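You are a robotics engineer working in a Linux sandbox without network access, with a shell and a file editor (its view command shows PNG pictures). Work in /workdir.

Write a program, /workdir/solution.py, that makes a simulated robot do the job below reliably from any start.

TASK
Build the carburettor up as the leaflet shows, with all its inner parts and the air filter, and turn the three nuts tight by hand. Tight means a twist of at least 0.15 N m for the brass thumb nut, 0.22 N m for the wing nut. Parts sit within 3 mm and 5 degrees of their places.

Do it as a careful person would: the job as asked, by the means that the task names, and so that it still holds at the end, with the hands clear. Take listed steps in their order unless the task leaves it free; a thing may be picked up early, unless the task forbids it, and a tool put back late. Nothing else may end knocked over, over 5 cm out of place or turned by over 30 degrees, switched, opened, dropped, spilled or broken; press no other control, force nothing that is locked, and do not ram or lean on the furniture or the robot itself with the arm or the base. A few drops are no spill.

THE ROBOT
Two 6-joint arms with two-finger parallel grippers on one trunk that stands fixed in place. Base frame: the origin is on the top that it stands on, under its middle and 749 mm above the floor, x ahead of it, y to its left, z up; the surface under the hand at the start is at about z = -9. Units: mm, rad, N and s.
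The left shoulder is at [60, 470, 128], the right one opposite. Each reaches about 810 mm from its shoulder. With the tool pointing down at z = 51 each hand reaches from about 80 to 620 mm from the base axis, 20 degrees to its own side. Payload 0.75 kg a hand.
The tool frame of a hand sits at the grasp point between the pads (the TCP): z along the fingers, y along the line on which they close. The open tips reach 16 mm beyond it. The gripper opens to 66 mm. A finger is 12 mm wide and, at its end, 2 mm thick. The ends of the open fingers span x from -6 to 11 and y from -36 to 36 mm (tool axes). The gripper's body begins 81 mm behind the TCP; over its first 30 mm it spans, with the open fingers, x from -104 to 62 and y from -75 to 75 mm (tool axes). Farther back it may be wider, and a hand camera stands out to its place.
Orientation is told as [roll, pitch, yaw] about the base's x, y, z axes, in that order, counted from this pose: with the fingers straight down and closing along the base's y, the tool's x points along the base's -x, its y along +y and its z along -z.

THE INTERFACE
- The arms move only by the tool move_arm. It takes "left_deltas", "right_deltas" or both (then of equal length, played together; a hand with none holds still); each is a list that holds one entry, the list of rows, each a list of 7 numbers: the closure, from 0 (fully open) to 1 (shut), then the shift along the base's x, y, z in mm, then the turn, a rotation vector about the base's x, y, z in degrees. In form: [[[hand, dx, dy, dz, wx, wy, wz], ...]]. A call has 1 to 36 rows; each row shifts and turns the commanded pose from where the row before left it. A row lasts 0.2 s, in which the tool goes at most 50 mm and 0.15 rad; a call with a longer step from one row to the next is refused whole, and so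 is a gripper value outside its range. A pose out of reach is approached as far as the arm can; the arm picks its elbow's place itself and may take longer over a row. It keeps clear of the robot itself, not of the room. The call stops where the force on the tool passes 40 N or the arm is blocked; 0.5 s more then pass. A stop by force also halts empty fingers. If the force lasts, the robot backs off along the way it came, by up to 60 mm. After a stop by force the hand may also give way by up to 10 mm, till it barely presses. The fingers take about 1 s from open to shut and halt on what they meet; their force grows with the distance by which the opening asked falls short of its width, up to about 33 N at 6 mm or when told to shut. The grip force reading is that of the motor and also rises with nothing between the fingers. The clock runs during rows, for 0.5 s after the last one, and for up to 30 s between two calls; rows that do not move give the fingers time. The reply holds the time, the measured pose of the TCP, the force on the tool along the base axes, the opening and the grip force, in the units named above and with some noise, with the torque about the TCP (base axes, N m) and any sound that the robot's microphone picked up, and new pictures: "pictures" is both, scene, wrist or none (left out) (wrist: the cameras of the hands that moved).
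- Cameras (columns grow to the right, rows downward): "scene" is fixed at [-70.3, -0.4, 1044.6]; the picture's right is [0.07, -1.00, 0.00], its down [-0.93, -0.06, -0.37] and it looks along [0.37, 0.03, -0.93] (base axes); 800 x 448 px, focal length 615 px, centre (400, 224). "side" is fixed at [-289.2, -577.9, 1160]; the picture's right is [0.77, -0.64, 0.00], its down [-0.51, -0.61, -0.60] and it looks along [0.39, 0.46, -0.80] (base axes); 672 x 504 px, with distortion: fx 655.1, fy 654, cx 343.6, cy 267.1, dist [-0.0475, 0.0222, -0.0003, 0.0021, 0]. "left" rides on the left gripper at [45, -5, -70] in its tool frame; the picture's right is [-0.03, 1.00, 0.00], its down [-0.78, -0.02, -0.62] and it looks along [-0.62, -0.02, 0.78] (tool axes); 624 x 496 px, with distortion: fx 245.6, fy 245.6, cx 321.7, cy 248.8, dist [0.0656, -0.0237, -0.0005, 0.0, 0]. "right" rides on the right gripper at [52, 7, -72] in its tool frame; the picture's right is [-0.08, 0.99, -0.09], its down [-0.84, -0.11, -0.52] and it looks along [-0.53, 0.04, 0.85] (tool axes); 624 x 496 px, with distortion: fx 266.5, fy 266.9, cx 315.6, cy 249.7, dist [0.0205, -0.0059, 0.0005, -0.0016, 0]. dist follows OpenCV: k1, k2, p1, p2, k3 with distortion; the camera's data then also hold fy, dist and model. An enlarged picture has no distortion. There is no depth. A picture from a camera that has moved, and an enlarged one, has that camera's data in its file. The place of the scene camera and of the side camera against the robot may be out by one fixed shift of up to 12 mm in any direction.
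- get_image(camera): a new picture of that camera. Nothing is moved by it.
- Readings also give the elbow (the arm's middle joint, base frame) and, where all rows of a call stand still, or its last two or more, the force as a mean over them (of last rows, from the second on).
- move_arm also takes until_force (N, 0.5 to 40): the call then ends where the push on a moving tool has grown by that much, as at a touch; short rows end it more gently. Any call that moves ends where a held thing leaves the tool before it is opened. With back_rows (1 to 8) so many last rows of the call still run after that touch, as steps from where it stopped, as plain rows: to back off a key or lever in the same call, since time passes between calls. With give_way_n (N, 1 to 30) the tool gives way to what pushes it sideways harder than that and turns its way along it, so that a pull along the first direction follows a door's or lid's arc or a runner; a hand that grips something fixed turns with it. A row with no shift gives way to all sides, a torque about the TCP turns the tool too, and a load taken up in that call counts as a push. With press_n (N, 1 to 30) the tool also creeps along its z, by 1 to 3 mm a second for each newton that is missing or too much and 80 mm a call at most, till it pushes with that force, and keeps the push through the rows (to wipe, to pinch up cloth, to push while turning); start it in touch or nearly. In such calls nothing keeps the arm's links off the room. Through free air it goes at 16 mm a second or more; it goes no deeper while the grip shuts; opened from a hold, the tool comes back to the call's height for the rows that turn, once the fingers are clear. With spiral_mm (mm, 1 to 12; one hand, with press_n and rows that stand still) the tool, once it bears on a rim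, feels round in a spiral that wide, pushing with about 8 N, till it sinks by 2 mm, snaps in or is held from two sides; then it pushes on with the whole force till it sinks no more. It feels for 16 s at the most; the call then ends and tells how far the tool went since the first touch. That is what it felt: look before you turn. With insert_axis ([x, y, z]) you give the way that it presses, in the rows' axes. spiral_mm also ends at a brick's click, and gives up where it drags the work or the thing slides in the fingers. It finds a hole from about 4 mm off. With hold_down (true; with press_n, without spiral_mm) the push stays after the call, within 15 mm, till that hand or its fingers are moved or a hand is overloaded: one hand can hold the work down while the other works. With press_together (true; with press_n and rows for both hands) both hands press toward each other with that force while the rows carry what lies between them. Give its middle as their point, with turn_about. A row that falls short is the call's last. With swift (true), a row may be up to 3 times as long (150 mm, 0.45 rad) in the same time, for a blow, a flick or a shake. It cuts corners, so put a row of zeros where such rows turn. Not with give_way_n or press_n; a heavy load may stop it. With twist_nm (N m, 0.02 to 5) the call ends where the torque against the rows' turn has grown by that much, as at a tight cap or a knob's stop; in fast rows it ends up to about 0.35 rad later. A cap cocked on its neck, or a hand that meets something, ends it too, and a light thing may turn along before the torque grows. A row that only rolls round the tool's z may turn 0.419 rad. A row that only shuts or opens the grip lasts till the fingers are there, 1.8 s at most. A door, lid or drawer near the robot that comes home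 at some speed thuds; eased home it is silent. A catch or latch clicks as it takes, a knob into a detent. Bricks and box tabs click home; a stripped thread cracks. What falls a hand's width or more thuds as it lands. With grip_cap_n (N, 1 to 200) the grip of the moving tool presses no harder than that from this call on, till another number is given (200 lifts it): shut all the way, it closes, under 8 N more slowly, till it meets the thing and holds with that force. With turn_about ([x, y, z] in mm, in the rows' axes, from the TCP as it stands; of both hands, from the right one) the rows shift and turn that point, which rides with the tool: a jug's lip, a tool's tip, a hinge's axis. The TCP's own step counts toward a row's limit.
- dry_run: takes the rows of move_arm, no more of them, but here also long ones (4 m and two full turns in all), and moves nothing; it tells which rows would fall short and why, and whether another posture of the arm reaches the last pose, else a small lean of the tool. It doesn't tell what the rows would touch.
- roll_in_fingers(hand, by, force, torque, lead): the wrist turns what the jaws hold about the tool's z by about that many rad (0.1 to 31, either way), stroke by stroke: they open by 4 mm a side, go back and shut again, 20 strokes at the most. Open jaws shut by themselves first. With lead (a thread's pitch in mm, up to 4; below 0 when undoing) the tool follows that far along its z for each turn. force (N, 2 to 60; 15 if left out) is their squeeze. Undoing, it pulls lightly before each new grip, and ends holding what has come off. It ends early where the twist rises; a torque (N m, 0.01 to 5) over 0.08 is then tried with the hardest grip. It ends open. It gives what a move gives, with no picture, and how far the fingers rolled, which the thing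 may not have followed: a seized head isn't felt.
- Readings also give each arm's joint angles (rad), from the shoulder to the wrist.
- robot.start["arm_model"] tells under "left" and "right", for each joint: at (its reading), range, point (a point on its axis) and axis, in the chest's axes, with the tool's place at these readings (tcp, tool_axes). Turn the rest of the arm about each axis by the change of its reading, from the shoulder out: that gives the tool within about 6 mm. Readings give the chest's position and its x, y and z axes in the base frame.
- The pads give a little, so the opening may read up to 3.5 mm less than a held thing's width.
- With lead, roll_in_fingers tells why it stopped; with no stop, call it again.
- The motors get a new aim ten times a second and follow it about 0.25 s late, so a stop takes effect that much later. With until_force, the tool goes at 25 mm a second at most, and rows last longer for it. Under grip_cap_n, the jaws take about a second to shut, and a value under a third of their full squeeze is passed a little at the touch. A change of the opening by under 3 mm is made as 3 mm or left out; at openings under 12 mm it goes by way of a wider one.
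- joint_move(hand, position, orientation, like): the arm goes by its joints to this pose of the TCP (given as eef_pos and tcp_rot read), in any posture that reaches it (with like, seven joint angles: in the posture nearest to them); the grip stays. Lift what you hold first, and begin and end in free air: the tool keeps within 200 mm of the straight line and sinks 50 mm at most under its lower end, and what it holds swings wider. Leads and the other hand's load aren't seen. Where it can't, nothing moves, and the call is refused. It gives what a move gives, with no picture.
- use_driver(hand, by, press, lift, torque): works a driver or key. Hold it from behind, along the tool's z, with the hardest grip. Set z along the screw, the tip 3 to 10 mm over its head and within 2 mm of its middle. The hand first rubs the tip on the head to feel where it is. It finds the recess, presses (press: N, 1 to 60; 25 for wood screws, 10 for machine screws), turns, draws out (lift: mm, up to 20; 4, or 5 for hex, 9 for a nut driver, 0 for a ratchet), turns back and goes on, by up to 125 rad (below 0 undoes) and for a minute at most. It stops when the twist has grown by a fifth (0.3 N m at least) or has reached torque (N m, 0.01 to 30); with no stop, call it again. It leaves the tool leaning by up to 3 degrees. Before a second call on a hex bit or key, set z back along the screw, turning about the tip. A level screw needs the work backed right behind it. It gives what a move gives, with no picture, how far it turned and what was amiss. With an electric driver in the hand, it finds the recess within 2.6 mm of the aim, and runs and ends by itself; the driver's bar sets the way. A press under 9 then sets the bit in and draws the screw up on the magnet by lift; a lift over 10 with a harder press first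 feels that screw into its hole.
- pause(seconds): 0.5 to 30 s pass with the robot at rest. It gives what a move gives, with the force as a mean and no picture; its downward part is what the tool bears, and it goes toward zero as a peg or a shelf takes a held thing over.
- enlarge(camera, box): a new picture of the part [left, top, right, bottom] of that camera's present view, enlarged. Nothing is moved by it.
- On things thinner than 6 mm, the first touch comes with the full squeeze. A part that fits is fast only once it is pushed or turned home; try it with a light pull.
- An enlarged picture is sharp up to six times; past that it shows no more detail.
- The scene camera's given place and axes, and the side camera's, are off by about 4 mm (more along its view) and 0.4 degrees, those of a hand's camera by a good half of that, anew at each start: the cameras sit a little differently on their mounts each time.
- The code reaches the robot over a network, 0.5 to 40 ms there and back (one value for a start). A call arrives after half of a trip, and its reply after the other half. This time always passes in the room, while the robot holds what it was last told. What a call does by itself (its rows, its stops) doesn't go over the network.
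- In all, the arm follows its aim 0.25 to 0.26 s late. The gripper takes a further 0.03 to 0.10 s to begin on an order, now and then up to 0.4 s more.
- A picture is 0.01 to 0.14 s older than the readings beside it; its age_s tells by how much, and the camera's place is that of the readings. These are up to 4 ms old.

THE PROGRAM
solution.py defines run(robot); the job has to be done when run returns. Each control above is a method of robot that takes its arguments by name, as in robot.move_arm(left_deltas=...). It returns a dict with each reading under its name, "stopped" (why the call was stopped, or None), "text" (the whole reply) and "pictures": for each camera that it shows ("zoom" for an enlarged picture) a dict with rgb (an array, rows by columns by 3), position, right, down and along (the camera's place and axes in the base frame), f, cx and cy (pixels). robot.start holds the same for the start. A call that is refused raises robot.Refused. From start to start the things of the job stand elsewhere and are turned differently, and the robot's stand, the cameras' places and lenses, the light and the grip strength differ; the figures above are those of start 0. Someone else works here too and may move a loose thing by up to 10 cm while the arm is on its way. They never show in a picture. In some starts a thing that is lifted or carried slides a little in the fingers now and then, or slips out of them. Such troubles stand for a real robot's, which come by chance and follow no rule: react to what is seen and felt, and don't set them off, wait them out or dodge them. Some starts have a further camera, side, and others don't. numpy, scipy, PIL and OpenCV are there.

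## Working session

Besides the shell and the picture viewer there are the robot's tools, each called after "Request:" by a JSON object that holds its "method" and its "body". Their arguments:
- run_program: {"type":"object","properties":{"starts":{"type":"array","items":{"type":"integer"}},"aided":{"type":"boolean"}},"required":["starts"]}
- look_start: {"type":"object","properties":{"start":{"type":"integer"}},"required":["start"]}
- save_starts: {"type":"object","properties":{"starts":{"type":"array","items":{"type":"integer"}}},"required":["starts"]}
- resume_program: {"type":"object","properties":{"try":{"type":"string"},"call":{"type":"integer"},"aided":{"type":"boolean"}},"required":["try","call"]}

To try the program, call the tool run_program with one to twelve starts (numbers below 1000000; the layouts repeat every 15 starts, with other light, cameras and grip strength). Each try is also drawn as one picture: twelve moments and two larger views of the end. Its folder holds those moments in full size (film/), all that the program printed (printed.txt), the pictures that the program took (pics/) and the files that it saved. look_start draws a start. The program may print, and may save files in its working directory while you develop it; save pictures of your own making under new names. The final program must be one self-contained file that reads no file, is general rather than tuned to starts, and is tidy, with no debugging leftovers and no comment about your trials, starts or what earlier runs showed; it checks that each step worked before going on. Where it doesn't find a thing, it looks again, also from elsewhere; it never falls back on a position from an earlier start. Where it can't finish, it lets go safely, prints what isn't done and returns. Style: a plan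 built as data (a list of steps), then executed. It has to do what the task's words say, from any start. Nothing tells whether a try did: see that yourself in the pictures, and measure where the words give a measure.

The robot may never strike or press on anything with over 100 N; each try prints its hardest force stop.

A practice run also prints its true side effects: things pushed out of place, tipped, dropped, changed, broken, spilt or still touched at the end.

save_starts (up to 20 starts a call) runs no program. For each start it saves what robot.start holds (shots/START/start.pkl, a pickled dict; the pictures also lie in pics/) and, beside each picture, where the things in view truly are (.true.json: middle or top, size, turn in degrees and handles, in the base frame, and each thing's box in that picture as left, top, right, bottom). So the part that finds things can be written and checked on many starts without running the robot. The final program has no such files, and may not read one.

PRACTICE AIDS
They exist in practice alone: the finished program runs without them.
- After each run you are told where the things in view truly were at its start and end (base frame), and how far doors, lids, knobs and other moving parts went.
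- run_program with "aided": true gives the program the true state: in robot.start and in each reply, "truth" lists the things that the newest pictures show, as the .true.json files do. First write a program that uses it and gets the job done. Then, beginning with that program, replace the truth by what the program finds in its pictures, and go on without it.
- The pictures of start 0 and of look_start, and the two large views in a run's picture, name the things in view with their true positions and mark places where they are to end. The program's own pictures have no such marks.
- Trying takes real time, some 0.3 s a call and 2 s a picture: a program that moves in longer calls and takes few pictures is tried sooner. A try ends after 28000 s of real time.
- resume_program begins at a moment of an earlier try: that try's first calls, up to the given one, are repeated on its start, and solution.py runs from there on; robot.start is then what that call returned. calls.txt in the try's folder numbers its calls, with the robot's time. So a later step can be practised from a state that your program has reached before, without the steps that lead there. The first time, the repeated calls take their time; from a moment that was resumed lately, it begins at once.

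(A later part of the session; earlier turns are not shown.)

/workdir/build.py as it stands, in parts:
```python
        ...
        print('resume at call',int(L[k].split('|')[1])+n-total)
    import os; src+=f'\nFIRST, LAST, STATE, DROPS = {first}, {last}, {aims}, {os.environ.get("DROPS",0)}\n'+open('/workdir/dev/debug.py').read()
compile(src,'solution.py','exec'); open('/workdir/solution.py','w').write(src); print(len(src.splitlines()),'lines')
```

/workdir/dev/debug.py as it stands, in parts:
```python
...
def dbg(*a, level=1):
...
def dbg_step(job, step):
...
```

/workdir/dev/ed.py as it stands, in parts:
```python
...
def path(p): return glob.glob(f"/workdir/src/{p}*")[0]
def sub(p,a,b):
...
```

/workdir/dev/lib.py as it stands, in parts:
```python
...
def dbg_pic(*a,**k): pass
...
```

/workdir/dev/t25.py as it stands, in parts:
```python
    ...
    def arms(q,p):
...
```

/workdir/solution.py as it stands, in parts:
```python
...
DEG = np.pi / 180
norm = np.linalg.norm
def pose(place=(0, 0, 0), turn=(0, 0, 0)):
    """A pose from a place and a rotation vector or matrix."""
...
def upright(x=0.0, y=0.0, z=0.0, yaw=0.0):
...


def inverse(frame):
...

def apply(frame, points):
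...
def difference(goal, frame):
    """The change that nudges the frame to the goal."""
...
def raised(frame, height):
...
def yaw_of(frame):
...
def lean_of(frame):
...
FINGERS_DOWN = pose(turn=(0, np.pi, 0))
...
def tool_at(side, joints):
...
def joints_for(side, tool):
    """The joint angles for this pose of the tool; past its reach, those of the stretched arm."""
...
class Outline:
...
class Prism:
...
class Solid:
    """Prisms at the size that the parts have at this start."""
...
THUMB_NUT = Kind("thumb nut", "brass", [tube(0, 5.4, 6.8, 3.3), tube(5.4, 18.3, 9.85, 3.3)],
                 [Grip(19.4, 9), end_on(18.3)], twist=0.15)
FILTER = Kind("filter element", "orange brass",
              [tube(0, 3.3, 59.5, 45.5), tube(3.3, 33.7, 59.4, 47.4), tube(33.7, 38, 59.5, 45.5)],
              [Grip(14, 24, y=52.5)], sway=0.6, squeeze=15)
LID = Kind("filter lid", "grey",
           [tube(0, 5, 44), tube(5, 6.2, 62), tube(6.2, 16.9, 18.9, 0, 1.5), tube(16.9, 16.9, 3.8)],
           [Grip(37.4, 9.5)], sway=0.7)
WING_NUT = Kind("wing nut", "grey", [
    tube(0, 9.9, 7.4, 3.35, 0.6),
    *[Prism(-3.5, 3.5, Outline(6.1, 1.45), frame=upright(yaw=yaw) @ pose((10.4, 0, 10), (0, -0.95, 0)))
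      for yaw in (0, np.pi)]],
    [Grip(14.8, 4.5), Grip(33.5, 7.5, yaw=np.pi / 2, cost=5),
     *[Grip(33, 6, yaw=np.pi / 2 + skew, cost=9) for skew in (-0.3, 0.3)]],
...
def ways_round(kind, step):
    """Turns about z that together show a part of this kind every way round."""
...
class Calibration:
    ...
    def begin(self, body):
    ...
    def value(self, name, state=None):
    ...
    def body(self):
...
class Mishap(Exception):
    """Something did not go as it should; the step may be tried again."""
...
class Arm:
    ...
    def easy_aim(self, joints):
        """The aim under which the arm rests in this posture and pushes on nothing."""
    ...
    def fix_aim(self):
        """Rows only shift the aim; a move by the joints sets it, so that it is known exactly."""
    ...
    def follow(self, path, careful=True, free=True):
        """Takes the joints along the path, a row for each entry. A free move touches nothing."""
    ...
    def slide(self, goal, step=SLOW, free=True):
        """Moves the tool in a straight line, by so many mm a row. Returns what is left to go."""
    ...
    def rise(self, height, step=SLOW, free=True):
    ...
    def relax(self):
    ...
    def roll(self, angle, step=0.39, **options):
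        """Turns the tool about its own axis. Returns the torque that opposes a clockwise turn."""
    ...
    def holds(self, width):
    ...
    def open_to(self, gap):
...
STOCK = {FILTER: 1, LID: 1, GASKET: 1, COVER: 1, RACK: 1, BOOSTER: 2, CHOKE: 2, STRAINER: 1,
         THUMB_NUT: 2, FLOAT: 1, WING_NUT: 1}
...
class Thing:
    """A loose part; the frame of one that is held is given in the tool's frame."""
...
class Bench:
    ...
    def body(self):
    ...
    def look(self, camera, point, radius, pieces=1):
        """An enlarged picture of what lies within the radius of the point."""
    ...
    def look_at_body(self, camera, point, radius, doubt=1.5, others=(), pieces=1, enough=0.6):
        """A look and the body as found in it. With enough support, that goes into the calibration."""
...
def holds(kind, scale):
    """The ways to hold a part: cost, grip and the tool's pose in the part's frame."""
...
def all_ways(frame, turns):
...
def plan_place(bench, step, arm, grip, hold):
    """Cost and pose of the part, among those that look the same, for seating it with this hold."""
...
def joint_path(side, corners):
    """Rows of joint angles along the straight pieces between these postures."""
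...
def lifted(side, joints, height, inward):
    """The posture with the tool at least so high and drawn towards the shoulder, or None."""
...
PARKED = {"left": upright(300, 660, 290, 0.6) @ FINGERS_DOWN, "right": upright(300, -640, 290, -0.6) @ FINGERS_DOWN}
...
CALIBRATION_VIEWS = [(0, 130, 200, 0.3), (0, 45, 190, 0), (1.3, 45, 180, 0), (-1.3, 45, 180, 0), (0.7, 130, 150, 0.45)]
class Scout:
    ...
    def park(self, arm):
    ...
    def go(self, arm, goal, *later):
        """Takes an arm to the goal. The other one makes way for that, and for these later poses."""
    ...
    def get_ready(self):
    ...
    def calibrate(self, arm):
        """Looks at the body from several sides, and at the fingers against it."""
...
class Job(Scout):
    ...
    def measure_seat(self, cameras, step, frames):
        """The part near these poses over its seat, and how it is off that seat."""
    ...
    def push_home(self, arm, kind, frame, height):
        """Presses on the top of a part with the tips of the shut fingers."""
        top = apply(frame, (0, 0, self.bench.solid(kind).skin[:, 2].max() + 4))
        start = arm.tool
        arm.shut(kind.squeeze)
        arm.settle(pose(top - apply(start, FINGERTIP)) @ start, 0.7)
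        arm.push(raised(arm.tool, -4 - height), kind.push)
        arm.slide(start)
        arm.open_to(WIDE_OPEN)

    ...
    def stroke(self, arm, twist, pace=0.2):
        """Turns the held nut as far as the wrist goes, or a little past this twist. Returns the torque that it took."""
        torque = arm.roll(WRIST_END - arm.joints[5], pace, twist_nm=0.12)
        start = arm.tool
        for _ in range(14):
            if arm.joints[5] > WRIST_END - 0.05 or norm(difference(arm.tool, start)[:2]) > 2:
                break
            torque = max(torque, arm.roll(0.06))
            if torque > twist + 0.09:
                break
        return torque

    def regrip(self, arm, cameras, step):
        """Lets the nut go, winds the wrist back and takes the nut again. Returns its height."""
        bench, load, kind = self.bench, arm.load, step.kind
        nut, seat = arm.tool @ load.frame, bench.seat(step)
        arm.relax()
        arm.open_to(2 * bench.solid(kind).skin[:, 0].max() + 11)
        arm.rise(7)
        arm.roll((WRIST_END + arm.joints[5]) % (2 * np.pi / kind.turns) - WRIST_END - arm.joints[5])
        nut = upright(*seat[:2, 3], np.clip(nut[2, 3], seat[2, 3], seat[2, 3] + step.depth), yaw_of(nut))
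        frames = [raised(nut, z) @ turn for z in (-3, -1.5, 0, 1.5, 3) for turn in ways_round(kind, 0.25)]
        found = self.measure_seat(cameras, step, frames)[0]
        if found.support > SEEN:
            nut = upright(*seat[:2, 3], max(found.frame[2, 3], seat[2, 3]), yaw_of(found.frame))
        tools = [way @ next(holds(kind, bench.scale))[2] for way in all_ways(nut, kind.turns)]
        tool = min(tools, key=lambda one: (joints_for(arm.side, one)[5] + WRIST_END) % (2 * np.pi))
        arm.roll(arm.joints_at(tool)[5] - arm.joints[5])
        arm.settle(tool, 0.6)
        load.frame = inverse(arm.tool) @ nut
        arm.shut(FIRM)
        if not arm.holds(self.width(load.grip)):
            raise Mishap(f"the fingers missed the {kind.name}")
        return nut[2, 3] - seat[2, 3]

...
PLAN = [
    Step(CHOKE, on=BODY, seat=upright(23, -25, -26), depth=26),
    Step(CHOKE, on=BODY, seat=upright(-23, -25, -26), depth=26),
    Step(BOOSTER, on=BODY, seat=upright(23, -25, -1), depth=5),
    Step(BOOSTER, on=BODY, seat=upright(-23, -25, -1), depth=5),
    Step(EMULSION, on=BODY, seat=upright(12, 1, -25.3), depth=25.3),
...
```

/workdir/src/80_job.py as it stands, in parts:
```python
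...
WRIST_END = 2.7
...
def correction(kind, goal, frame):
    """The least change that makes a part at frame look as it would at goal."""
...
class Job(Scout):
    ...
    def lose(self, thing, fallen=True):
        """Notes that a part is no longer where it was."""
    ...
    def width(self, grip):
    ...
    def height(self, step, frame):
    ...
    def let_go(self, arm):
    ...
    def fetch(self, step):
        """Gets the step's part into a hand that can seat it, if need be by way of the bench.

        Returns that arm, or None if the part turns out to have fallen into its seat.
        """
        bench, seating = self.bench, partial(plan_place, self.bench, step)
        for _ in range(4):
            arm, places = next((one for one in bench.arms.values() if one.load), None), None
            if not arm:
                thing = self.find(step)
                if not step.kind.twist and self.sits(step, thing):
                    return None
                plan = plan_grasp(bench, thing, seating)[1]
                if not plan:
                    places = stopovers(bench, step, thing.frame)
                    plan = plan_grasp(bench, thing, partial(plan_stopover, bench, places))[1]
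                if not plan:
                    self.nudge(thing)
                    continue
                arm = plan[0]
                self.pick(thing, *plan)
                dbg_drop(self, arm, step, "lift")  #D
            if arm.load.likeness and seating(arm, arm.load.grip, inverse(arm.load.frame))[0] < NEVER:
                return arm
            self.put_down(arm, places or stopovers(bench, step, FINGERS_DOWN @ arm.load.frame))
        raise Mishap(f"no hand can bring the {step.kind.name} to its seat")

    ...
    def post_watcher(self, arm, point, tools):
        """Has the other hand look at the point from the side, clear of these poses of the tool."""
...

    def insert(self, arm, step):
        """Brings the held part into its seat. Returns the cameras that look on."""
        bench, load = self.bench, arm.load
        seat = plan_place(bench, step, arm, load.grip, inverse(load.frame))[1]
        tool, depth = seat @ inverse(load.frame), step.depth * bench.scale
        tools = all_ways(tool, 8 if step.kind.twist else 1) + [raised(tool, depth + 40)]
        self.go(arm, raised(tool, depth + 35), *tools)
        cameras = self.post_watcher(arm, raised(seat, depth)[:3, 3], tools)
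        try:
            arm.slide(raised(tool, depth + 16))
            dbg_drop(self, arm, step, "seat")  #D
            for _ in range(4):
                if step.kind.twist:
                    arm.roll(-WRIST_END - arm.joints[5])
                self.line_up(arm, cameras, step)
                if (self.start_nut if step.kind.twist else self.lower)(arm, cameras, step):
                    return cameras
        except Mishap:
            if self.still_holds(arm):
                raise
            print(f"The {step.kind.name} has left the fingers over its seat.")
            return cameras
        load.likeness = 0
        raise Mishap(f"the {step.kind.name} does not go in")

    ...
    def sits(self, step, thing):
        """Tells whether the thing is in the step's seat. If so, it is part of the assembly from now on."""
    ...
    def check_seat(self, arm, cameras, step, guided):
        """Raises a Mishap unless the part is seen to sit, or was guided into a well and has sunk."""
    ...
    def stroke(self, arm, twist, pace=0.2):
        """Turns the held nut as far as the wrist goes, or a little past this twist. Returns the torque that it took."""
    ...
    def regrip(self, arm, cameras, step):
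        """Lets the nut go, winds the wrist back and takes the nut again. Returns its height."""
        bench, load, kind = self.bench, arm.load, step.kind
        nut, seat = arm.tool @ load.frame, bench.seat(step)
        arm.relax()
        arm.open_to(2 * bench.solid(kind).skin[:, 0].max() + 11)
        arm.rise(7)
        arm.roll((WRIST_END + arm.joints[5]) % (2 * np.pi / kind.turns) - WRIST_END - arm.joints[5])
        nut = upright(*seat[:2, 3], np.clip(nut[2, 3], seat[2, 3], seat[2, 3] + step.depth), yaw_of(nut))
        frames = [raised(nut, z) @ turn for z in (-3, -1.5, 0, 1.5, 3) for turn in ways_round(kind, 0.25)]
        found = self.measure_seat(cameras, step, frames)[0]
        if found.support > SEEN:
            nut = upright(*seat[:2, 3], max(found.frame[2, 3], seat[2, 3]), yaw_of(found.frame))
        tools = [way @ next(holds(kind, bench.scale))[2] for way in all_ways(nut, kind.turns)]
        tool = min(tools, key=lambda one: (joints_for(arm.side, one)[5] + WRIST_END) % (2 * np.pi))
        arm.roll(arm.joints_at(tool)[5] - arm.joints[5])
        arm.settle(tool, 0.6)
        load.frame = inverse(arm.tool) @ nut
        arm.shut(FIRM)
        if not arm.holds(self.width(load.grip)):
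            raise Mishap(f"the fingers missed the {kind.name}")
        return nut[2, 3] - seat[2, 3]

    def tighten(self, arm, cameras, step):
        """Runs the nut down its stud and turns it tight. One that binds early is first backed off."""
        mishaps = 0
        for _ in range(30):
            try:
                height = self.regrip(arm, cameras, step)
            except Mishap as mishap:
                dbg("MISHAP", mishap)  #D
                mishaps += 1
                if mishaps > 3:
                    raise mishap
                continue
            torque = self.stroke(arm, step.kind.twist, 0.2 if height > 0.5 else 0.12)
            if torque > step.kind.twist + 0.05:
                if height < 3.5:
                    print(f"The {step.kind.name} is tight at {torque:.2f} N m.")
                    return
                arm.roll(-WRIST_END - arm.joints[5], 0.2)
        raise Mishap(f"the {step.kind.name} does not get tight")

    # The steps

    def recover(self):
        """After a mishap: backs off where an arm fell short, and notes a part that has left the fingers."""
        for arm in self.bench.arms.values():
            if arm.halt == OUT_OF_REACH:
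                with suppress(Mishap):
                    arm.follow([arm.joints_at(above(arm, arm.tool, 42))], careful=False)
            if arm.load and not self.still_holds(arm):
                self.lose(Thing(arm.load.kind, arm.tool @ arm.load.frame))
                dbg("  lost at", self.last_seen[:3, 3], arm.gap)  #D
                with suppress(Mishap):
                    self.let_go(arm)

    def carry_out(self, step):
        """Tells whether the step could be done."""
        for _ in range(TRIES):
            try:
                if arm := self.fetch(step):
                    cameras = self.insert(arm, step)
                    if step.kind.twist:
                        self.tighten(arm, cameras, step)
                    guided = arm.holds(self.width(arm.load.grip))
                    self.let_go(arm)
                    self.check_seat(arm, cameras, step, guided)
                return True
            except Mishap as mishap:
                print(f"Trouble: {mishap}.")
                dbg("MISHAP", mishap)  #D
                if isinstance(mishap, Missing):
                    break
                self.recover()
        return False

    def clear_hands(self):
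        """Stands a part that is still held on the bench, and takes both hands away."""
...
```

```bash
cd /workdir && cp -r src src_bak10 && cat dev/ed.py && python - <<'E'
import sys; sys.path.insert(0,'/workdir/dev')
from ed import *
sub('80','''        Returns that arm, or None if the part turns out to have fallen into its seat.
''','''        Returns that arm, or None if the part turns out to be in its seat or on its stud already.
''')
sub('80','''                if not step.kind.twist and self.sits(step, thing):
                    return None
''','''                if (self.go_on_with_nut if step.kind.twist else self.sits)(step, thing):
                    return None
''')
sub('80','''    def insert(self, arm, step):
        """Brings the held part into its seat. Returns the cameras that look on."""
        bench, load = self.bench, arm.load
        seat = plan_place(bench, step, arm, load.grip, inverse(load.frame))[1]
        tool, depth = seat @ inverse(load.frame), step.depth * bench.scale
        tools = all_ways(tool, 8 if step.kind.twist else 1) + [raised(tool, depth + 40)]
        self.go(arm, raised(tool, depth + 35), *tools)
        cameras = self.post_watcher(arm, raised(seat, depth)[:3, 3], tools)
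        try:
            arm.slide(raised(tool, depth + 16))
''','''    def approach(self, arm, step, grip, hold):
        """Takes a hand over the seat. Returns its pose where the part begins to enter, and the cameras that look on."""
        seat, depth = plan_place(self.bench, step, arm, grip, hold)[1], step.depth * self.bench.scale
        if seat is None:
            raise Mishap(f"the seat of the {step.kind.name} is out of reach")
        tool = seat @ hold
        tools = all_ways(tool, 8 if step.kind.twist else 1) + [raised(tool, depth + 40)]
        self.go(arm, raised(tool, depth + 35), *tools)
        return raised(tool, depth), self.post_watcher(arm, raised(seat, depth)[:3, 3], tools)

    def insert(self, arm, step):
        """Brings the held part into its seat. Returns the cameras that look on."""
        entry, cameras = self.approach(arm, step, arm.load.grip, inverse(arm.load.frame))
        try:
            arm.slide(raised(entry, 16))
''')
sub('80','''        nut, seat = arm.tool @ load.frame, bench.seat(step)
        arm.relax()
''','''        nut, seat, was_held = arm.tool @ load.frame, bench.seat(step), arm.holds(self.width(load.grip))
        arm.relax()
''')
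sub('80','''        frames = [raised(nut, z) @ turn for z in (-3, -1.5, 0, 1.5, 3) for turn in ways_round(kind, 0.25)]
''','''        rises = np.arange(-3, 4, 1.5) if was_held else np.arange(0, step.depth + 1, 1.5) - self.height(step, nut)
        frames = [raised(nut, z) @ turn for z in rises for turn in ways_round(kind, 0.25)]
''')
sub('80','''                continue
            torque = self.stroke(arm, step.kind.twist, 0.2 if height > 0.5 else 0.12)
''','''                continue
            mishaps, torque = 0, self.stroke(arm, step.kind.twist, 0.2 if height > 0.5 else 0.12)
''')
sub('80','''        raise Mishap(f"the {step.kind.name} does not get tight")

    # The steps
''','''        raise Mishap(f"the {step.kind.name} does not get tight")

    def go_on_with_nut(self, step, thing):
        """Tells whether the nut stands on the step's stud. If so, it is turned tight without being lifted."""
        bench = self.bench
        off = correction(step.kind, thing.frame, bench.seat(step))
        if norm(off[:2]) > 4 or abs(off[2]) > step.depth or norm(off[3:5]) > 0.2:
            return False
        self.lose(thing)
        _, grip, hold = next(holds(step.kind, bench.scale))
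        arm = min(bench.arms.values(), key=lambda one: plan_place(bench, step, one, grip, hold)[0])
        cameras = self.approach(arm, step, grip, hold)[1]
        arm.load, self.last_seen = Thing(step.kind, inverse(arm.tool) @ thing.frame, grip=grip), None
        self.finish(arm, cameras, step)
        return True

    # The steps

    def finish(self, arm, cameras, step):
        """Turns a nut tight, lets the part go and sees that it sits."""
        if step.kind.twist:
            self.tighten(arm, cameras, step)
        guided = arm.holds(self.width(arm.load.grip))
        self.let_go(arm)
        self.check_seat(arm, cameras, step, guided)
''')
sub('80','''                    cameras = self.insert(arm, step)
                    if step.kind.twist:
                        self.tighten(arm, cameras, step)
                    guided = arm.holds(self.width(arm.load.grip))
                    self.let_go(arm)
                    self.check_seat(arm, cameras, step, guided)
                return True
''','''                    self.finish(arm, self.insert(arm, step), step)
                return True
''')
E
diff src_bak10/80_job.py src/80_job.py
cat > dev/probe253.py <<'E'


def _run(robot):
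    job = Job(robot); bench = job.bench; arm = bench.arms["right"]; step = PLAN[13]
    dbg("START", robot.start["text"])
    bench.calibration.begin(upright(282.4, -55.0, 66.9, -92.6 * DEG))
    bench.seated += [(s.kind, s.seat) for s in PLAN[:13]]
    notes = []
    def show(name, cameras=("left", "right")):
        notes.append((name, arm.joints.copy()))
        dbg("AT", name, arm.tool[:3, 3], arm.joints, "lean", lean_of(arm.tool @ FINGERS_DOWN) / DEG, "gap", arm.gap)
        for c in cameras:
            p = bench.look(c, raised(bench.seat(step), 15)[:3, 3], 60 if c != "scene" else 250); p.masked[:] = 0
            dbg_pic(p, [], name + " " + c)
    show("gripping", ("left", "right", "scene"))
    p = bench.look("left", raised(bench.seat(step), 80)[:3, 3], 250); p.masked[:] = 0; dbg_pic(p, [], "wide")
    arm.closure = 1.0; arm.aim = arm.easy_aim(arm.joints)
    arm.open_to(31); arm.rise(7); arm.roll(-WRIST_END - arm.joints[5])
    show("wound back", ("left",))
    arm.rise(50)
    Bench.find_body = lambda self, pictures: True
    for kind in list(STOCK):
        if kind not in (FILTER, LID, WING_NUT): del STOCK[kind]
    job.get_ready()
    for name, joints in notes:
        tool = tool_at("right", joints + bench.calibration.value("right joints"))
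        dbg("TRUE", name, "tips off the seat", apply(tool, (0, 0, 16)) - bench.seat(step)[:3, 3], "lean", lean_of(tool @ FINGERS_DOWN) / DEG)
    job.lose(Thing(THUMB_NUT, raised(bench.seat(step), 12)))
    dbg_step(job, step)
    dbg("DONE", job.carry_out(step), job.last_seen)
    dbg_step(job, PLAN[14])
    job.clear_hands()
E
./build.py 13 13 && cat dev/probe253.py >> solution.py && python -m pyflakes solution.py 2>&1 | head; python -c "import solution"
```

```text
import glob
def path(p): return glob.glob(f"/workdir/src/{p}*")[0]
def sub(p,a,b):
    p=path(p); s=open(p).read(); assert s.count(a)==1,(p,a,s.count(a)); open(p,"w").write(s.replace(a,b))
def between(p,a,z,b):
    p=path(p); s=open(p).read(); assert s.count(a)==1,(p,a,s.count(a)); i=s.index(a); j=s.index(z,i+len(a)) if z else len(s); open(p,"w").write(s[:i]+b+s[j:])
159c159
<         Returns that arm, or None if the part turns out to have fallen into its seat.
---
>         Returns that arm, or None if the part turns out to be in its seat or on its stud already.
166c166
<                 if not step.kind.twist and self.sits(step, thing):
---
>                 if (self.go_on_with_nut if step.kind.twist else self.sits)(step, thing):
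276,280c276,281
<     def insert(self, arm, step):
<         """Brings the held part into its seat. Returns the cameras that look on."""
<         bench, load = self.bench, arm.load
<         seat = plan_place(bench, step, arm, load.grip, inverse(load.frame))[1]
<         tool, depth = seat @ inverse(load.frame), step.depth * bench.scale
---
>     def approach(self, arm, step, grip, hold):
>         """Takes a hand over the seat. Returns its pose where the part begins to enter, and the cameras that look on."""
>         seat, depth = plan_place(self.bench, step, arm, grip, hold)[1], step.depth * self.bench.scale
>         if seat is None:
>             raise Mishap(f"the seat of the {step.kind.name} is out of reach")
>         tool = seat @ hold
283c284,288
<         cameras = self.post_watcher(arm, raised(seat, depth)[:3, 3], tools)
---
>         return raised(tool, depth), self.post_watcher(arm, raised(seat, depth)[:3, 3], tools)
> 
>     def insert(self, arm, step):
>         """Brings the held part into its seat. Returns the cameras that look on."""
>         entry, cameras = self.approach(arm, step, arm.load.grip, inverse(arm.load.frame))
285c290
<             arm.slide(raised(tool, depth + 16))
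---
>             arm.slide(raised(entry, 16))
393c398
<         nut, seat = arm.tool @ load.frame, bench.seat(step)
---
>         nut, seat, was_held = arm.tool @ load.frame, bench.seat(step), arm.holds(self.width(load.grip))
399c404,405
<         frames = [raised(nut, z) @ turn for z in (-3, -1.5, 0, 1.5, 3) for turn in ways_round(kind, 0.25)]
---
>         rises = np.arange(-3, 4, 1.5) if was_held else np.arange(0, step.depth + 1, 1.5) - self.height(step, nut)
>         frames = [raised(nut, z) @ turn for z in rises for turn in ways_round(kind, 0.25)]
425c431
<             torque = self.stroke(arm, step.kind.twist, 0.2 if height > 0.5 else 0.12)
---
>             mishaps, torque = 0, self.stroke(arm, step.kind.twist, 0.2 if height > 0.5 else 0.12)
432a439,452
>     def go_on_with_nut(self, step, thing):
>         """Tells whether the nut stands on the step's stud. If so, it is turned tight without being lifted."""
>         bench = self.bench
>         off = correction(step.kind, thing.frame, bench.seat(step))
>         if norm(off[:2]) > 4 or abs(off[2]) > step.depth or norm(off[3:5]) > 0.2:
>             return False
>         self.lose(thing)
>         _, grip, hold = next(holds(step.kind, bench.scale))
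>         arm = min(bench.arms.values(), key=lambda one: plan_place(bench, step, one, grip, hold)[0])
>         cameras = self.approach(arm, step, grip, hold)[1]
>         arm.load, self.last_seen = Thing(step.kind, inverse(arm.tool) @ thing.frame, grip=grip), None
>         self.finish(arm, cameras, step)
>         return True
> 
434a455,462
>     def finish(self, arm, cameras, step):
>         """Turns a nut tight, lets the part go and sees that it sits."""
>         if step.kind.twist:
>             self.tighten(arm, cameras, step)
>         guided = arm.holds(self.width(arm.load.grip))
>         self.let_go(arm)
>         self.check_seat(arm, cameras, step, guided)
> 
452,457c480
<                     cameras = self.insert(arm, step)
<                     if step.kind.twist:
<                         self.tighten(arm, cameras, step)
<                     guided = arm.holds(self.width(arm.load.grip))
<                     self.let_go(arm)
<                     self.check_seat(arm, cameras, step, guided)
---
>                     self.finish(arm, self.insert(arm, step), step)
2694 lines
python3.13: No module named pyflakes
```

Request:
{"method": "resume_program", "body": {"try": "047_start253", "call": 755}}

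```text
start 253: the program ran to its end; ended at 1333 s after 54 calls; force stops 0; side effects: none; picture: runs/048_start253/film.png
truly, at the start (base frame, mm): brass emulsion tube middle [240.0, 201.0, 18.0], turned -92.0 degrees; brass emulsion tube middle [238.0, 166.0, 18.0], turned -92.0 degrees; pump spring middle [237.0, 129.0, 8.0], turned -92.0 degrees; pump plunger middle [235.0, 92.0, 10.0], turned -92.0 degrees; fuel strainer middle [289.0, 322.0, 14.0], turned -107.0 degrees; grey choke tube middle [398.0, -16.0, 11.0], turned -82.0 degrees; grey choke tube middle [320.0, 136.0, 11.0], turned -91.0 degrees; booster venturi middle [181.0, 221.0, 3.0], turned -63.0 degrees; booster venturi middle [314.0, 267.0, 3.0], turned -119.0 degrees; brass float middle [424.0, 69.0, 11.0], turned -123.0 degrees; green gasket middle [245.0, -239.0, 8.0], turned -92.0 degrees; top cover middle [247.0, -410.0, 33.0], turned -98.0 degrees; filter element middle [419.0, 197.0, 15.0], turned -98.0 degrees; filter lid middle [426.0, -153.0, 4.0], turned -93.0 degrees; brass thumb nut middle [369.0, -353.0, 5.0], turned -111.0 degrees; brass thumb nut middle [435.0, -305.0, 5.0], turned -64.0 degrees
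truly, at the end (base frame, mm): fuel strainer middle [277.0, -3.0, 58.0], turned 160.0 degrees; grey choke tube middle [259.0, -32.0, 56.0], turned -134.0 degrees; grey choke tube middle [257.0, -77.0, 56.0], turned -62.0 degrees; booster venturi middle [259.0, -32.0, 73.0], turned -93.0 degrees; booster venturi middle [257.0, -77.0, 73.0], turned 148.0 degrees; green gasket middle [283.0, -55.0, 67.0], turned -92.0 degrees; top cover middle [265.0, -55.0, 105.0], turned -92.0 degrees; filter element middle [419.0, 197.0, 15.0], turned -98.0 degrees; filter lid middle [426.0, -153.0, 4.0], turned -93.0 degrees; brass thumb nut middle [318.0, -1.0, 94.0], turned 2.0 degrees; brass thumb nut middle [313.0, -112.0, 89.0], turned -67.0 degrees; wing nut middle [226.0, 330.0, 4.0], turned -126.0 degrees; leaflet middle [635.0, -107.0, 126.0], turned -83.0 degrees
Traceback (most recent call last):
  File "solution.py", line 2692, in run
    try: _run(robot)
         ~~~~^^^^^^^
  File "solution.py", line 2718, in _run
    job.get_ready()
    ~~~~~~~~~~~~~^^
  File "solution.py", line 1882, in get_ready
    self.calibrate(arm)
    ~~~~~~~~~~~~~~^^^^^
  File "solution.py", line 1916, in calibrate
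    raise Mishap(f"the {arm.side} hand's camera does not see the body")
<run_path>.Mishap: the left hand's camera does not see the body
```

```bash
cd /workdir && cut -c1-900 runs/048_start253/log.txt | head -70; cat sh.py; python sh.py 048_start253 0.8 3 9 1-9
```

```text
1|5|START time_s: 1223.5 left_eef_pos: [209.9, 203.4, 179.8] left_tcp_rot: [0.065, -0.586, -1.138] left_force: [-1.2, 0.8, -1.0] left_mean force: [-0.09, 1.54, -1.14] left_ft_torque: [-0.09, -0.03, 0.02] left_finger_gap: 65.5 left_grasp_force: 0.1 left_joint angles: [1.08, -0.515, 0.0, 2.33, -0.049, 0.74, -0.014] left_elbow: [15.0, 555.1, 418.0] right_eef_pos: [320.0, -5.7, 120.6] right_tcp_rot: [-0.044, 0.021, 1.527] right_force: [-2.0, -5.0, -3.8] right_mean force: [-1.95, -4.61, -3.3] right_ft_torque: [0.19, -0.08, 0.02] right_finger_gap: 0.0 right_grasp_force: 24.5 right_joint angles: [1.079, 0.665, 0.0, 0.93, -0.049, 1.546, -0.449] right_elbow: [170.0, -265.9, 327.0] chest position: [-0.1, -0.1, 128.0] chest axes: [[1.0, 0.0, 0.0], [0.0, 1.0, 0.0], [0.0, 0.0, 1.0]]
1|5|AT gripping [320. -5.7 120.6] [ 1.08 0.67 -0.64 -0.05 1.55 -0.45] lean 2.79 gap 0.00
1|6|  pic 1 gripping left
1|7|  pic 2 gripping right
1|8|  pic 3 gripping scene
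1|9|  pic 4 wide
3|10|    reply r F [4.9, 9.5, 2.0] T [-0.01, -0.03, -0.01] gap 31.10 0.20
3|11|    reply r F [0.5, -1.1, -5.3] T [0.17, -0.04, -0.01] gap 31.10 0.00
2|11|   follow r 2 miss [-1.3 0. -0.2] q [-2.98 3.2 -6.4 2.2 3.21 0.88] way [ 0. -1. -1. 0. 1. -1.] aim [0. 0. 0. 0. 0. 0.]
3|12|    reply r F [-3.9, -6.1, -4.5] T [0.19, -0.13, -0.01] gap 31.10 0.10
1|12|AT wound back [319. -3.4 140.3] [ 1.08 0.65 -0.69 -0.04 1.58 -2.69] lean 2.50 gap 31.10
1|13|  pic 5 wound back left
3|14|    reply r F [-7.4, -13.6, -5.9] T [0.14, -0.12, 0.01] gap 31.10 0.10
2|14|   follow r 9 miss [-0.5 0.3 4.6] q [ -0.09 -10.47 34.95 -2.51 -25.42 0.31] way [ 0. 1. -1. -1. 1. -1.] aim [ 0.28 0.51 0.18 -0.23 0.16 -0.01]
3|15|    reply l F [-3.2, -2.8, -4.3] T [0.12, -0.17, 0.01] gap 65.50 0.00
2|15|   follow l 20 miss [ 0.4 -2. 4.8] q [ 3.93 10.32 5.56 3.15 -0.05 1.52] way [ 1. 1. -1. -1. 1. 1.] aim [0. 0. 0. 0. 0. 0.]
3|16|    reply l F [-2.6, -1.8, -1.2] T [-0.01, -0.01, 0.0] gap 65.50 0.00
3|17|    reply r F [6.0, -3.2, 4.2] T [0.09, 0.14, -0.01] gap 31.10 0.20
3|18|    reply r F [6.1, -4.5, 5.1] T [0.07, 0.13, 0.0] gap 31.10 0.10
2|18|   follow r 38 miss [ -0.3 0.2 -12.8] q [-21.05 20.19 -63.63 31.24 61.51 -12.12] way [-1. -1. 1. 1. -1. 1.] aim [ 0.29 -0.26 -17.14 -27. 14.76 -0.42]
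3|19|    reply r F [5.3, -1.6, 2.9] T [0.09, 0.17, 0.0] gap 31.10 0.10
2|40|  pic 6 scene body 0.68 [-10.7 10.52 13.94 0.11 -0.25 0.14]
2|41|  pic 7 side body 0.72 [ 0.56 -1.7 2.62 -0.36 -0.08 -0.07]
1|41|leaflet [((260.0), (-165.0), (145.0)), ((255.0), (-185.0), (130.0))]
3|42|    reply l F [-2.1, -2.9, -2.6] T [0.14, -0.15, 0.03] gap 65.50 0.00
2|42|  travel left [247.44 11.71 222.14] spare 20.04 rows 25
3|43|    reply l F [-2.5, 8.3, -3.1] T [0.19, 0.1, -0.06] gap 65.50 0.00
2|43|   follow l 25 miss [ 0.62 0.62 -0.64] q [-0.26 -1.55 0.88 -3.55 -3.34 1.11] way [-1. 1. -1. 1. -1. -1.] aim [0. 0. 0. 0. 0. 0.]
2|44|  pic 8 left body 0.60 [ 23.38 -3.03 -10.17 2. -2.73 -0.83]
1|45|  pic 9 fingers 0.65 [-0.72 1.85 -0.54]
2|45|  travel left [268.09 -38.77 194.14] spare 20.19 rows 4
3|46|    reply l F [-5.6, 13.9, -5.5] T [-0.2, -0.08, -0.01] gap 65.50 0.10
2|46|   follow l 4 miss [-0.62 -0.08 -0.44] q [ 0.28 3.62 -8.17 2.27 5.55 -2.08] way [-0. 1. -1. -1. 1. 1.] aim [-0. 0. -0.02 -0.02 -0.01 -0. ]
2|47|  pic 10 left body 0.59 [21.12 -4.5 -8.76 2.32 -2.55 -0.43]
1|48|  pic 11 fingers 0.65 [-0.01 0.07 0.1 ]
2|48|  travel left [271.54 -34.5 183.83] spare 18.41 rows 13
3|49|    reply l F [6.7, -15.5, 4.7] T [0.16, 0.1, -0.03] gap 65.50 0.00
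2|49|   follow l 13 miss [ 0.82 -0.27 -2.63] q [ 0.08 -9.34 8.26 -3.5 -5.65 -2.04] way [ 1. -1. 1. 1. -1. -1.] aim [ 0.01 -0.02 0.05 0.07 0.02 -0. ]
2|50|  pic 12 left body 0.63 [20.27 -5.18 -9.62 1.99 -2.58 -0.58]
2|50|  travel left [262.62 -38.15 183.83] spare 7.62 rows 22
3|51|    reply l F [1.6, -4.1, -1.0] T [-0.02, -0.01, 0.04] gap 65.50 0.10
2|51|   follow l 22 miss [-0.6 1.02 1.37] q [ 0.13 10.75 -14.79 0.52 7.87 1.12] way [-1. -1. 1. -1. -1. 1.] aim [ 0. -0.01 0.03 0.03 0. -0. ]
2|52|  pic 13 left body 0.60 [21.35 -4.69 -8.94 2.49 -2.68 -0.48]
2|52|  travel left [222.43 -19.95 182.96] spare 14.33 rows 18
3|53|    reply l F [2.7, -10.3, 1.5] T [0.08, 0.09, -0.01] gap 65.50 0.20
2|53|   follow l 18 miss [ 0.47 -0.55 0.64] q [-0.4 -0.81 2.8 -0.89 0.13 1.57] way [-1. -1. 1. 1. -1. -1.] aim [ 0.01 -0.02 0.05 0.06 0.01 -0. ]
2|54|  pic 14 left body 0.64 [20.81 -8.25 -4.84 1.57 -3.14 -1.07]
1|54|CRASH Traceback (most recent call last): File "solution.py", line 2692, in run try: _run(robot) ~~~~^^^^^^^ File "solution.py", line 2718, in _run job.get_ready() ~~~~~~~~~~~~~^^ File "solution.py", line 1882, in get_ready self.calibrate(arm) ~~~~~~~~~~~~~~^^^^^ File "solution.py", line 1916, in calibrate raise Mishap(f"the {arm.side} hand's camera does not see the body") <run_path>.Mishap: the left hand's camera does not see the body
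1|54|END t=1333 cpu=79
import sys,cv2,numpy as np
# sh.py run scale cols n1 n2 ...   (n may be run:n)
run,sc,cols=sys.argv[1],float(sys.argv[2]),int(sys.argv[3]); ims=[]
for a in sys.argv[4:]:
    r=run
    if ':' in a: r,a=a.split(':')
    for n in (range(int(a.split('-')[0]),int(a.split('-')[1])+1) if '-' in a else [int(a)]):
        m=cv2.imread(f'/workdir/runs/{r}/d{n:03d}.jpg')
        if m is not None: k=sc*624/m.shape[1]; ims.append(cv2.resize(m,None,fx=k,fy=k,interpolation=cv2.INTER_AREA))
h=max(m.shape[0] for m in ims); w=max(m.shape[1] for m in ims); M=np.zeros((-(-len(ims)//cols)*h,cols*w,3),np.uint8)
for i,m in enumerate(ims): M[i//cols*h:i//cols*h+m.shape[0],i%cols*w:i%cols*w+m.shape[1]]=m
cv2.imwrite('/workdir/v/a.png',M)
```

View /workdir/v/a.png

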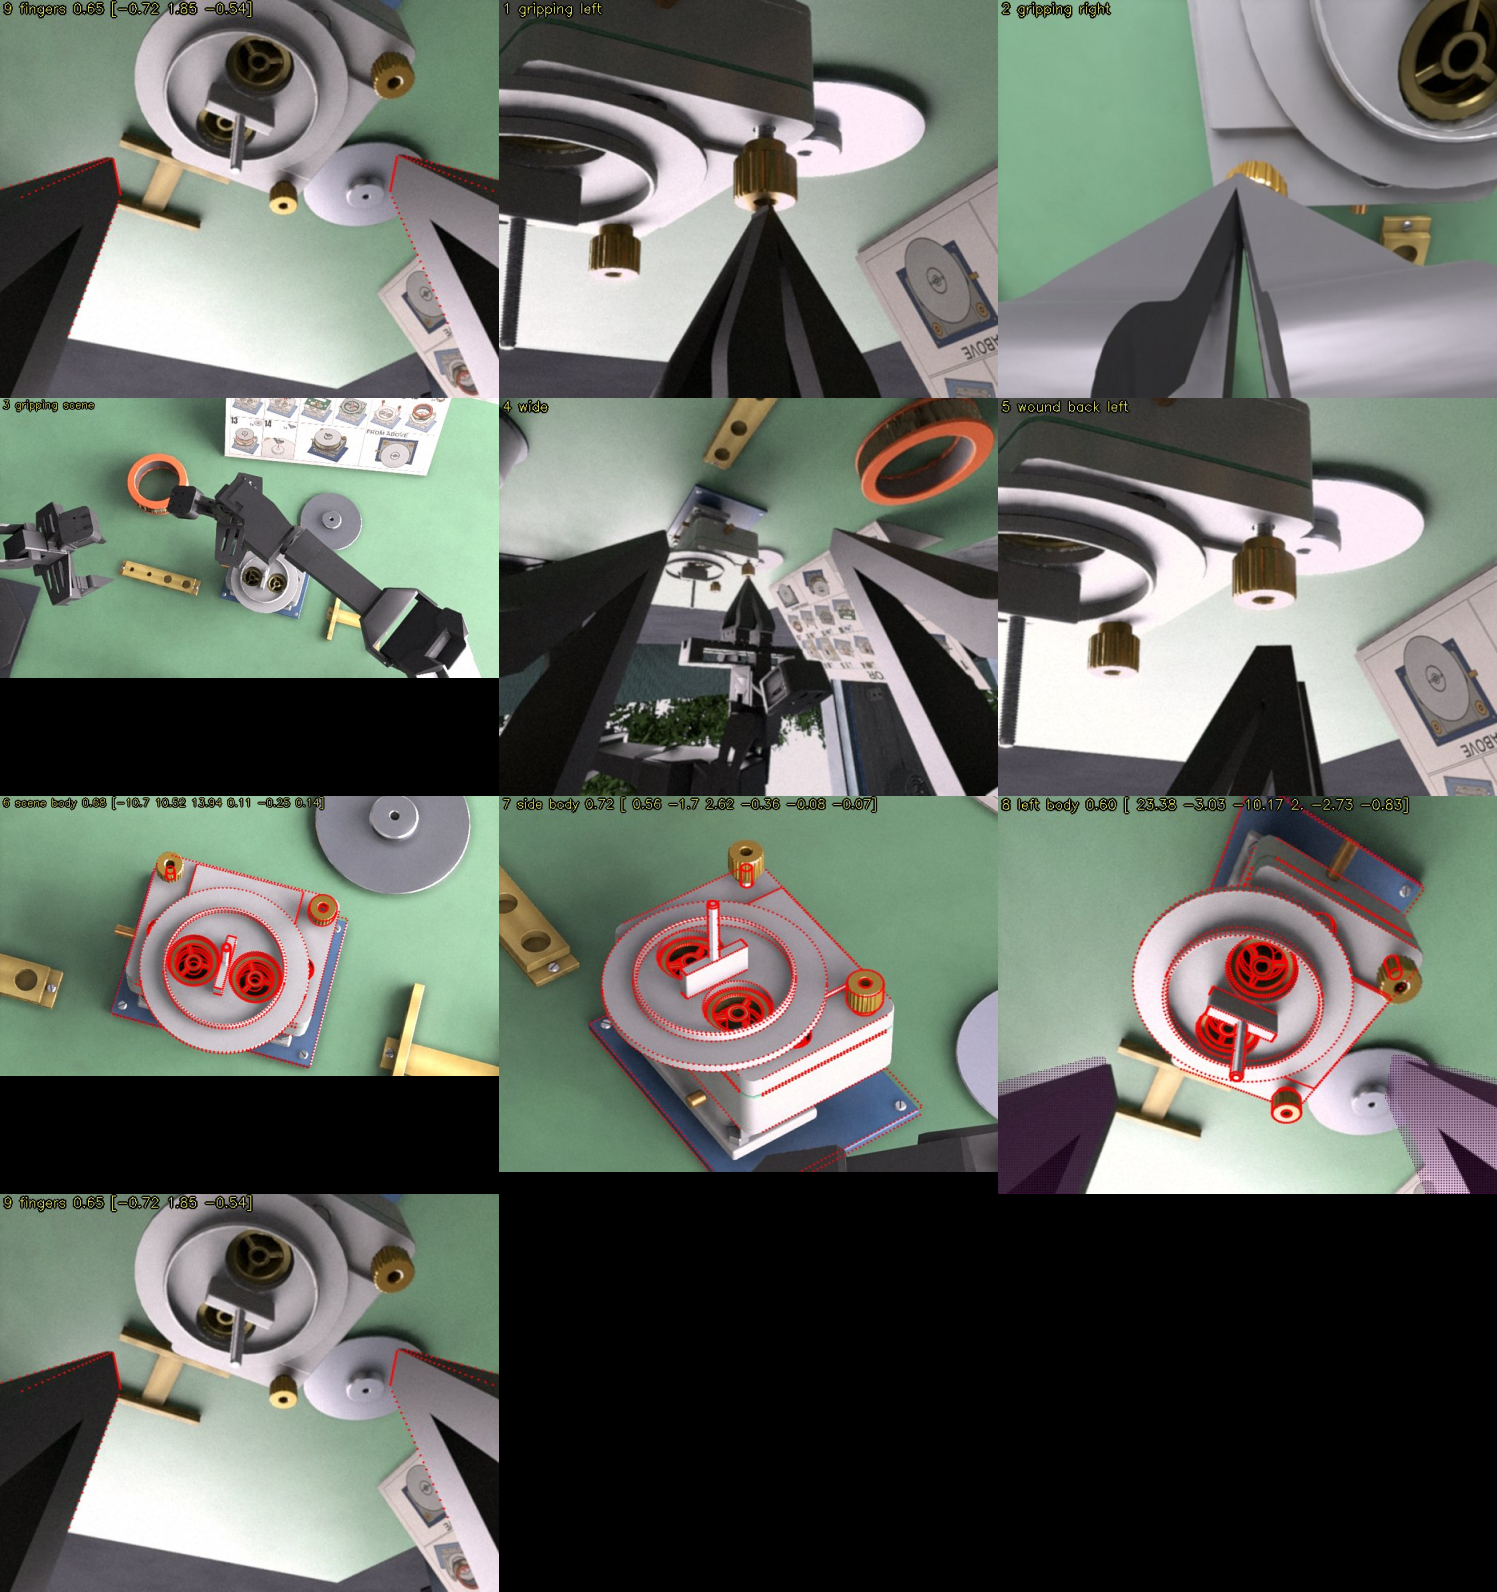

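```bash
cd /workdir && python - <<'E'
import sys; sys.path.insert(0,'/workdir/dev')
from ed import *
sub('80','''        """Lets the nut go, winds the wrist back and takes the nut again. Returns its height."""
''','''        """Lets the nut go, winds the wrist back and takes the nut again. Returns its height.

        A nut that was not in the fingers is looked for all along its stud.
        """
''')
sub('80','''        nut = upright(*seat[:2, 3], np.clip(nut[2, 3], seat[2, 3], seat[2, 3] + step.depth), yaw_of(nut))
        rises = np.arange(-3, 4, 1.5) if was_held else np.arange(0, step.depth + 1, 1.5) - self.height(step, nut)
''','''        height = np.clip(self.height(step, nut), 0, step.depth) if was_held else step.depth / 3
        rises = np.arange(-3, 4, 1.5) if was_held else np.arange(0, step.depth + 1, 1.5) - height
        nut = upright(*seat[:2, 3], seat[2, 3] + height, yaw_of(nut))
''')
sub('80','''        start = arm.tool
        dbg("  stroke"''','''        start, width = arm.tool, self.width(arm.load.grip)
        dbg("  stroke"''')
sub('80','''            if arm.joints[5] > WRIST_END - 0.05 or norm(difference(arm.tool, start)[:2]) > 2:
''','''            if arm.joints[5] > WRIST_END - 0.05 or norm(difference(arm.tool, start)[:2]) > 2 or arm.gap < width / 2:
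''')
E
cat > dev/probe253.py <<'E'


def _run(robot):
    job = Job(robot); bench = job.bench; arm = bench.arms["right"]; step = PLAN[13]
    bench.calibration.begin(upright(282.4, -55.0, 66.9, -92.6 * DEG))
    bench.seated += [(s.kind, s.seat) for s in PLAN[:13]]
    arm.closure = 1.0; arm.aim = arm.easy_aim(arm.joints)
    arm.open_to(31); arm.rise(60, free=False)
    for one in bench.arms.values():
        one.follow(joint_path(one.side, [one.joints, lifted(one.side, one.joints, 290, 0), joints_for(one.side, PARKED[one.side])]), careful=False)
        one.fix_aim()
    for camera in bench.fixed:
        bench.look_at_body(camera, bench.body[:3, 3], 100, doubt=12)
    ground = raised(bench.body, bench.level - bench.body[2, 3])
    bench.leaflet = [(Solid([Prism(0, 300, Outline(175, 60, y=60))]), ground @ pose((-20, 255, 0), (-20 * DEG, 0, 0)))]
    plain = Bench.look_at_body
    Bench.look_at_body = lambda self, *a, **k: plain(self, *a, **{**k, "enough": 0.55})
    del CALIBRATION_VIEWS[4]
    for one in bench.arms.values():
        job.calibrate(one)
        if one is not arm: job.park(one)
    Bench.look_at_body = plain
    bench.loose += [Thing(FILTER, upright(419, 197, bench.level)), Thing(LID, upright(426, -153, bench.level))]
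    dbg("calibrated", bench.body[:3, 3], bench.scale * 100)
    _, grip, hold = next(holds(THUMB_NUT, bench.scale))
    entry, cameras = job.approach(arm, step, grip, hold)
    arm.open_to(31); arm.slide(raised(entry, 8)); arm.roll(-WRIST_END - arm.joints[5])
    seat = bench.seat(step)
    for name, heights in ("OLD", 12.2 + np.arange(-3, 4, 1.5)), ("NEW", np.arange(0, 13.2, 1.5)):
        found, off = job.measure_seat(cameras, step, [raised(seat, z) for z in heights])
        dbg(name, found.support, off[:3])
    arm.load = Thing(THUMB_NUT, inverse(hold), grip=grip)
    dbg("HEIGHT", job.regrip(arm, cameras, step), arm.gap)
    dbg("STROKE", job.stroke(arm, 0.15), arm.gap, arm.halt)
    job.let_go(arm)
    job.lose(Thing(THUMB_NUT, raised(bench.seat(step), 12)))
    dbg_step(job, step)
    dbg("DONE", job.carry_out(step), job.last_seen, len(bench.seated))
    dbg_step(job, PLAN[14])
E
./build.py 13 13 && cat dev/probe253.py >> solution.py && python -c "import solution"
```

```text
2698 lines
```

Request:
{"method": "resume_program", "body": {"try": "047_start253", "call": 755}}

```text
start 253: the program ran to its end; ended at 1610 s after 158 calls; force stops 0; side effects: none; picture: runs/049_start253/film.png
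truly, at the start (base frame, mm): brass emulsion tube middle [240.0, 201.0, 18.0], turned -92.0 degrees; brass emulsion tube middle [238.0, 166.0, 18.0], turned -92.0 degrees; pump spring middle [237.0, 129.0, 8.0], turned -92.0 degrees; pump plunger middle [235.0, 92.0, 10.0], turned -92.0 degrees; fuel strainer middle [289.0, 322.0, 14.0], turned -107.0 degrees; grey choke tube middle [398.0, -16.0, 11.0], turned -82.0 degrees; grey choke tube middle [320.0, 136.0, 11.0], turned -91.0 degrees; booster venturi middle [181.0, 221.0, 3.0], turned -63.0 degrees; booster venturi middle [314.0, 267.0, 3.0], turned -119.0 degrees; brass float middle [424.0, 69.0, 11.0], turned -123.0 degrees; green gasket middle [245.0, -239.0, 8.0], turned -92.0 degrees; top cover middle [247.0, -410.0, 33.0], turned -98.0 degrees; filter element middle [419.0, 197.0, 15.0], turned -98.0 degrees; filter lid middle [426.0, -153.0, 4.0], turned -93.0 degrees; brass thumb nut middle [369.0, -353.0, 5.0], turned -111.0 degrees; brass thumb nut middle [435.0, -305.0, 5.0], turned -64.0 degrees
truly, at the end (base frame, mm): fuel strainer middle [277.0, -3.0, 58.0], turned 160.0 degrees; grey choke tube middle [259.0, -32.0, 56.0], turned -134.0 degrees; booster venturi middle [259.0, -32.0, 73.0], turned -93.0 degrees; booster venturi middle [257.0, -77.0, 73.0], turned 148.0 degrees; green gasket middle [283.0, -55.0, 67.0], turned -92.0 degrees; top cover middle [265.0, -55.0, 105.0], turned -92.0 degrees; filter element middle [419.0, 197.0, 15.0], turned -98.0 degrees; filter lid middle [426.0, -153.0, 4.0], turned -93.0 degrees; brass thumb nut middle [318.0, -1.0, 89.0], turned -156.0 degrees; brass thumb nut middle [313.0, -112.0, 89.0], turned -67.0 degrees; wing nut middle [226.0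, 330.0, 4.0], turned -126.0 degrees; leaflet middle [635.0, -107.0, 126.0], turned -83.0 degrees
The thumb nut is tight at 0.29 N m.
```

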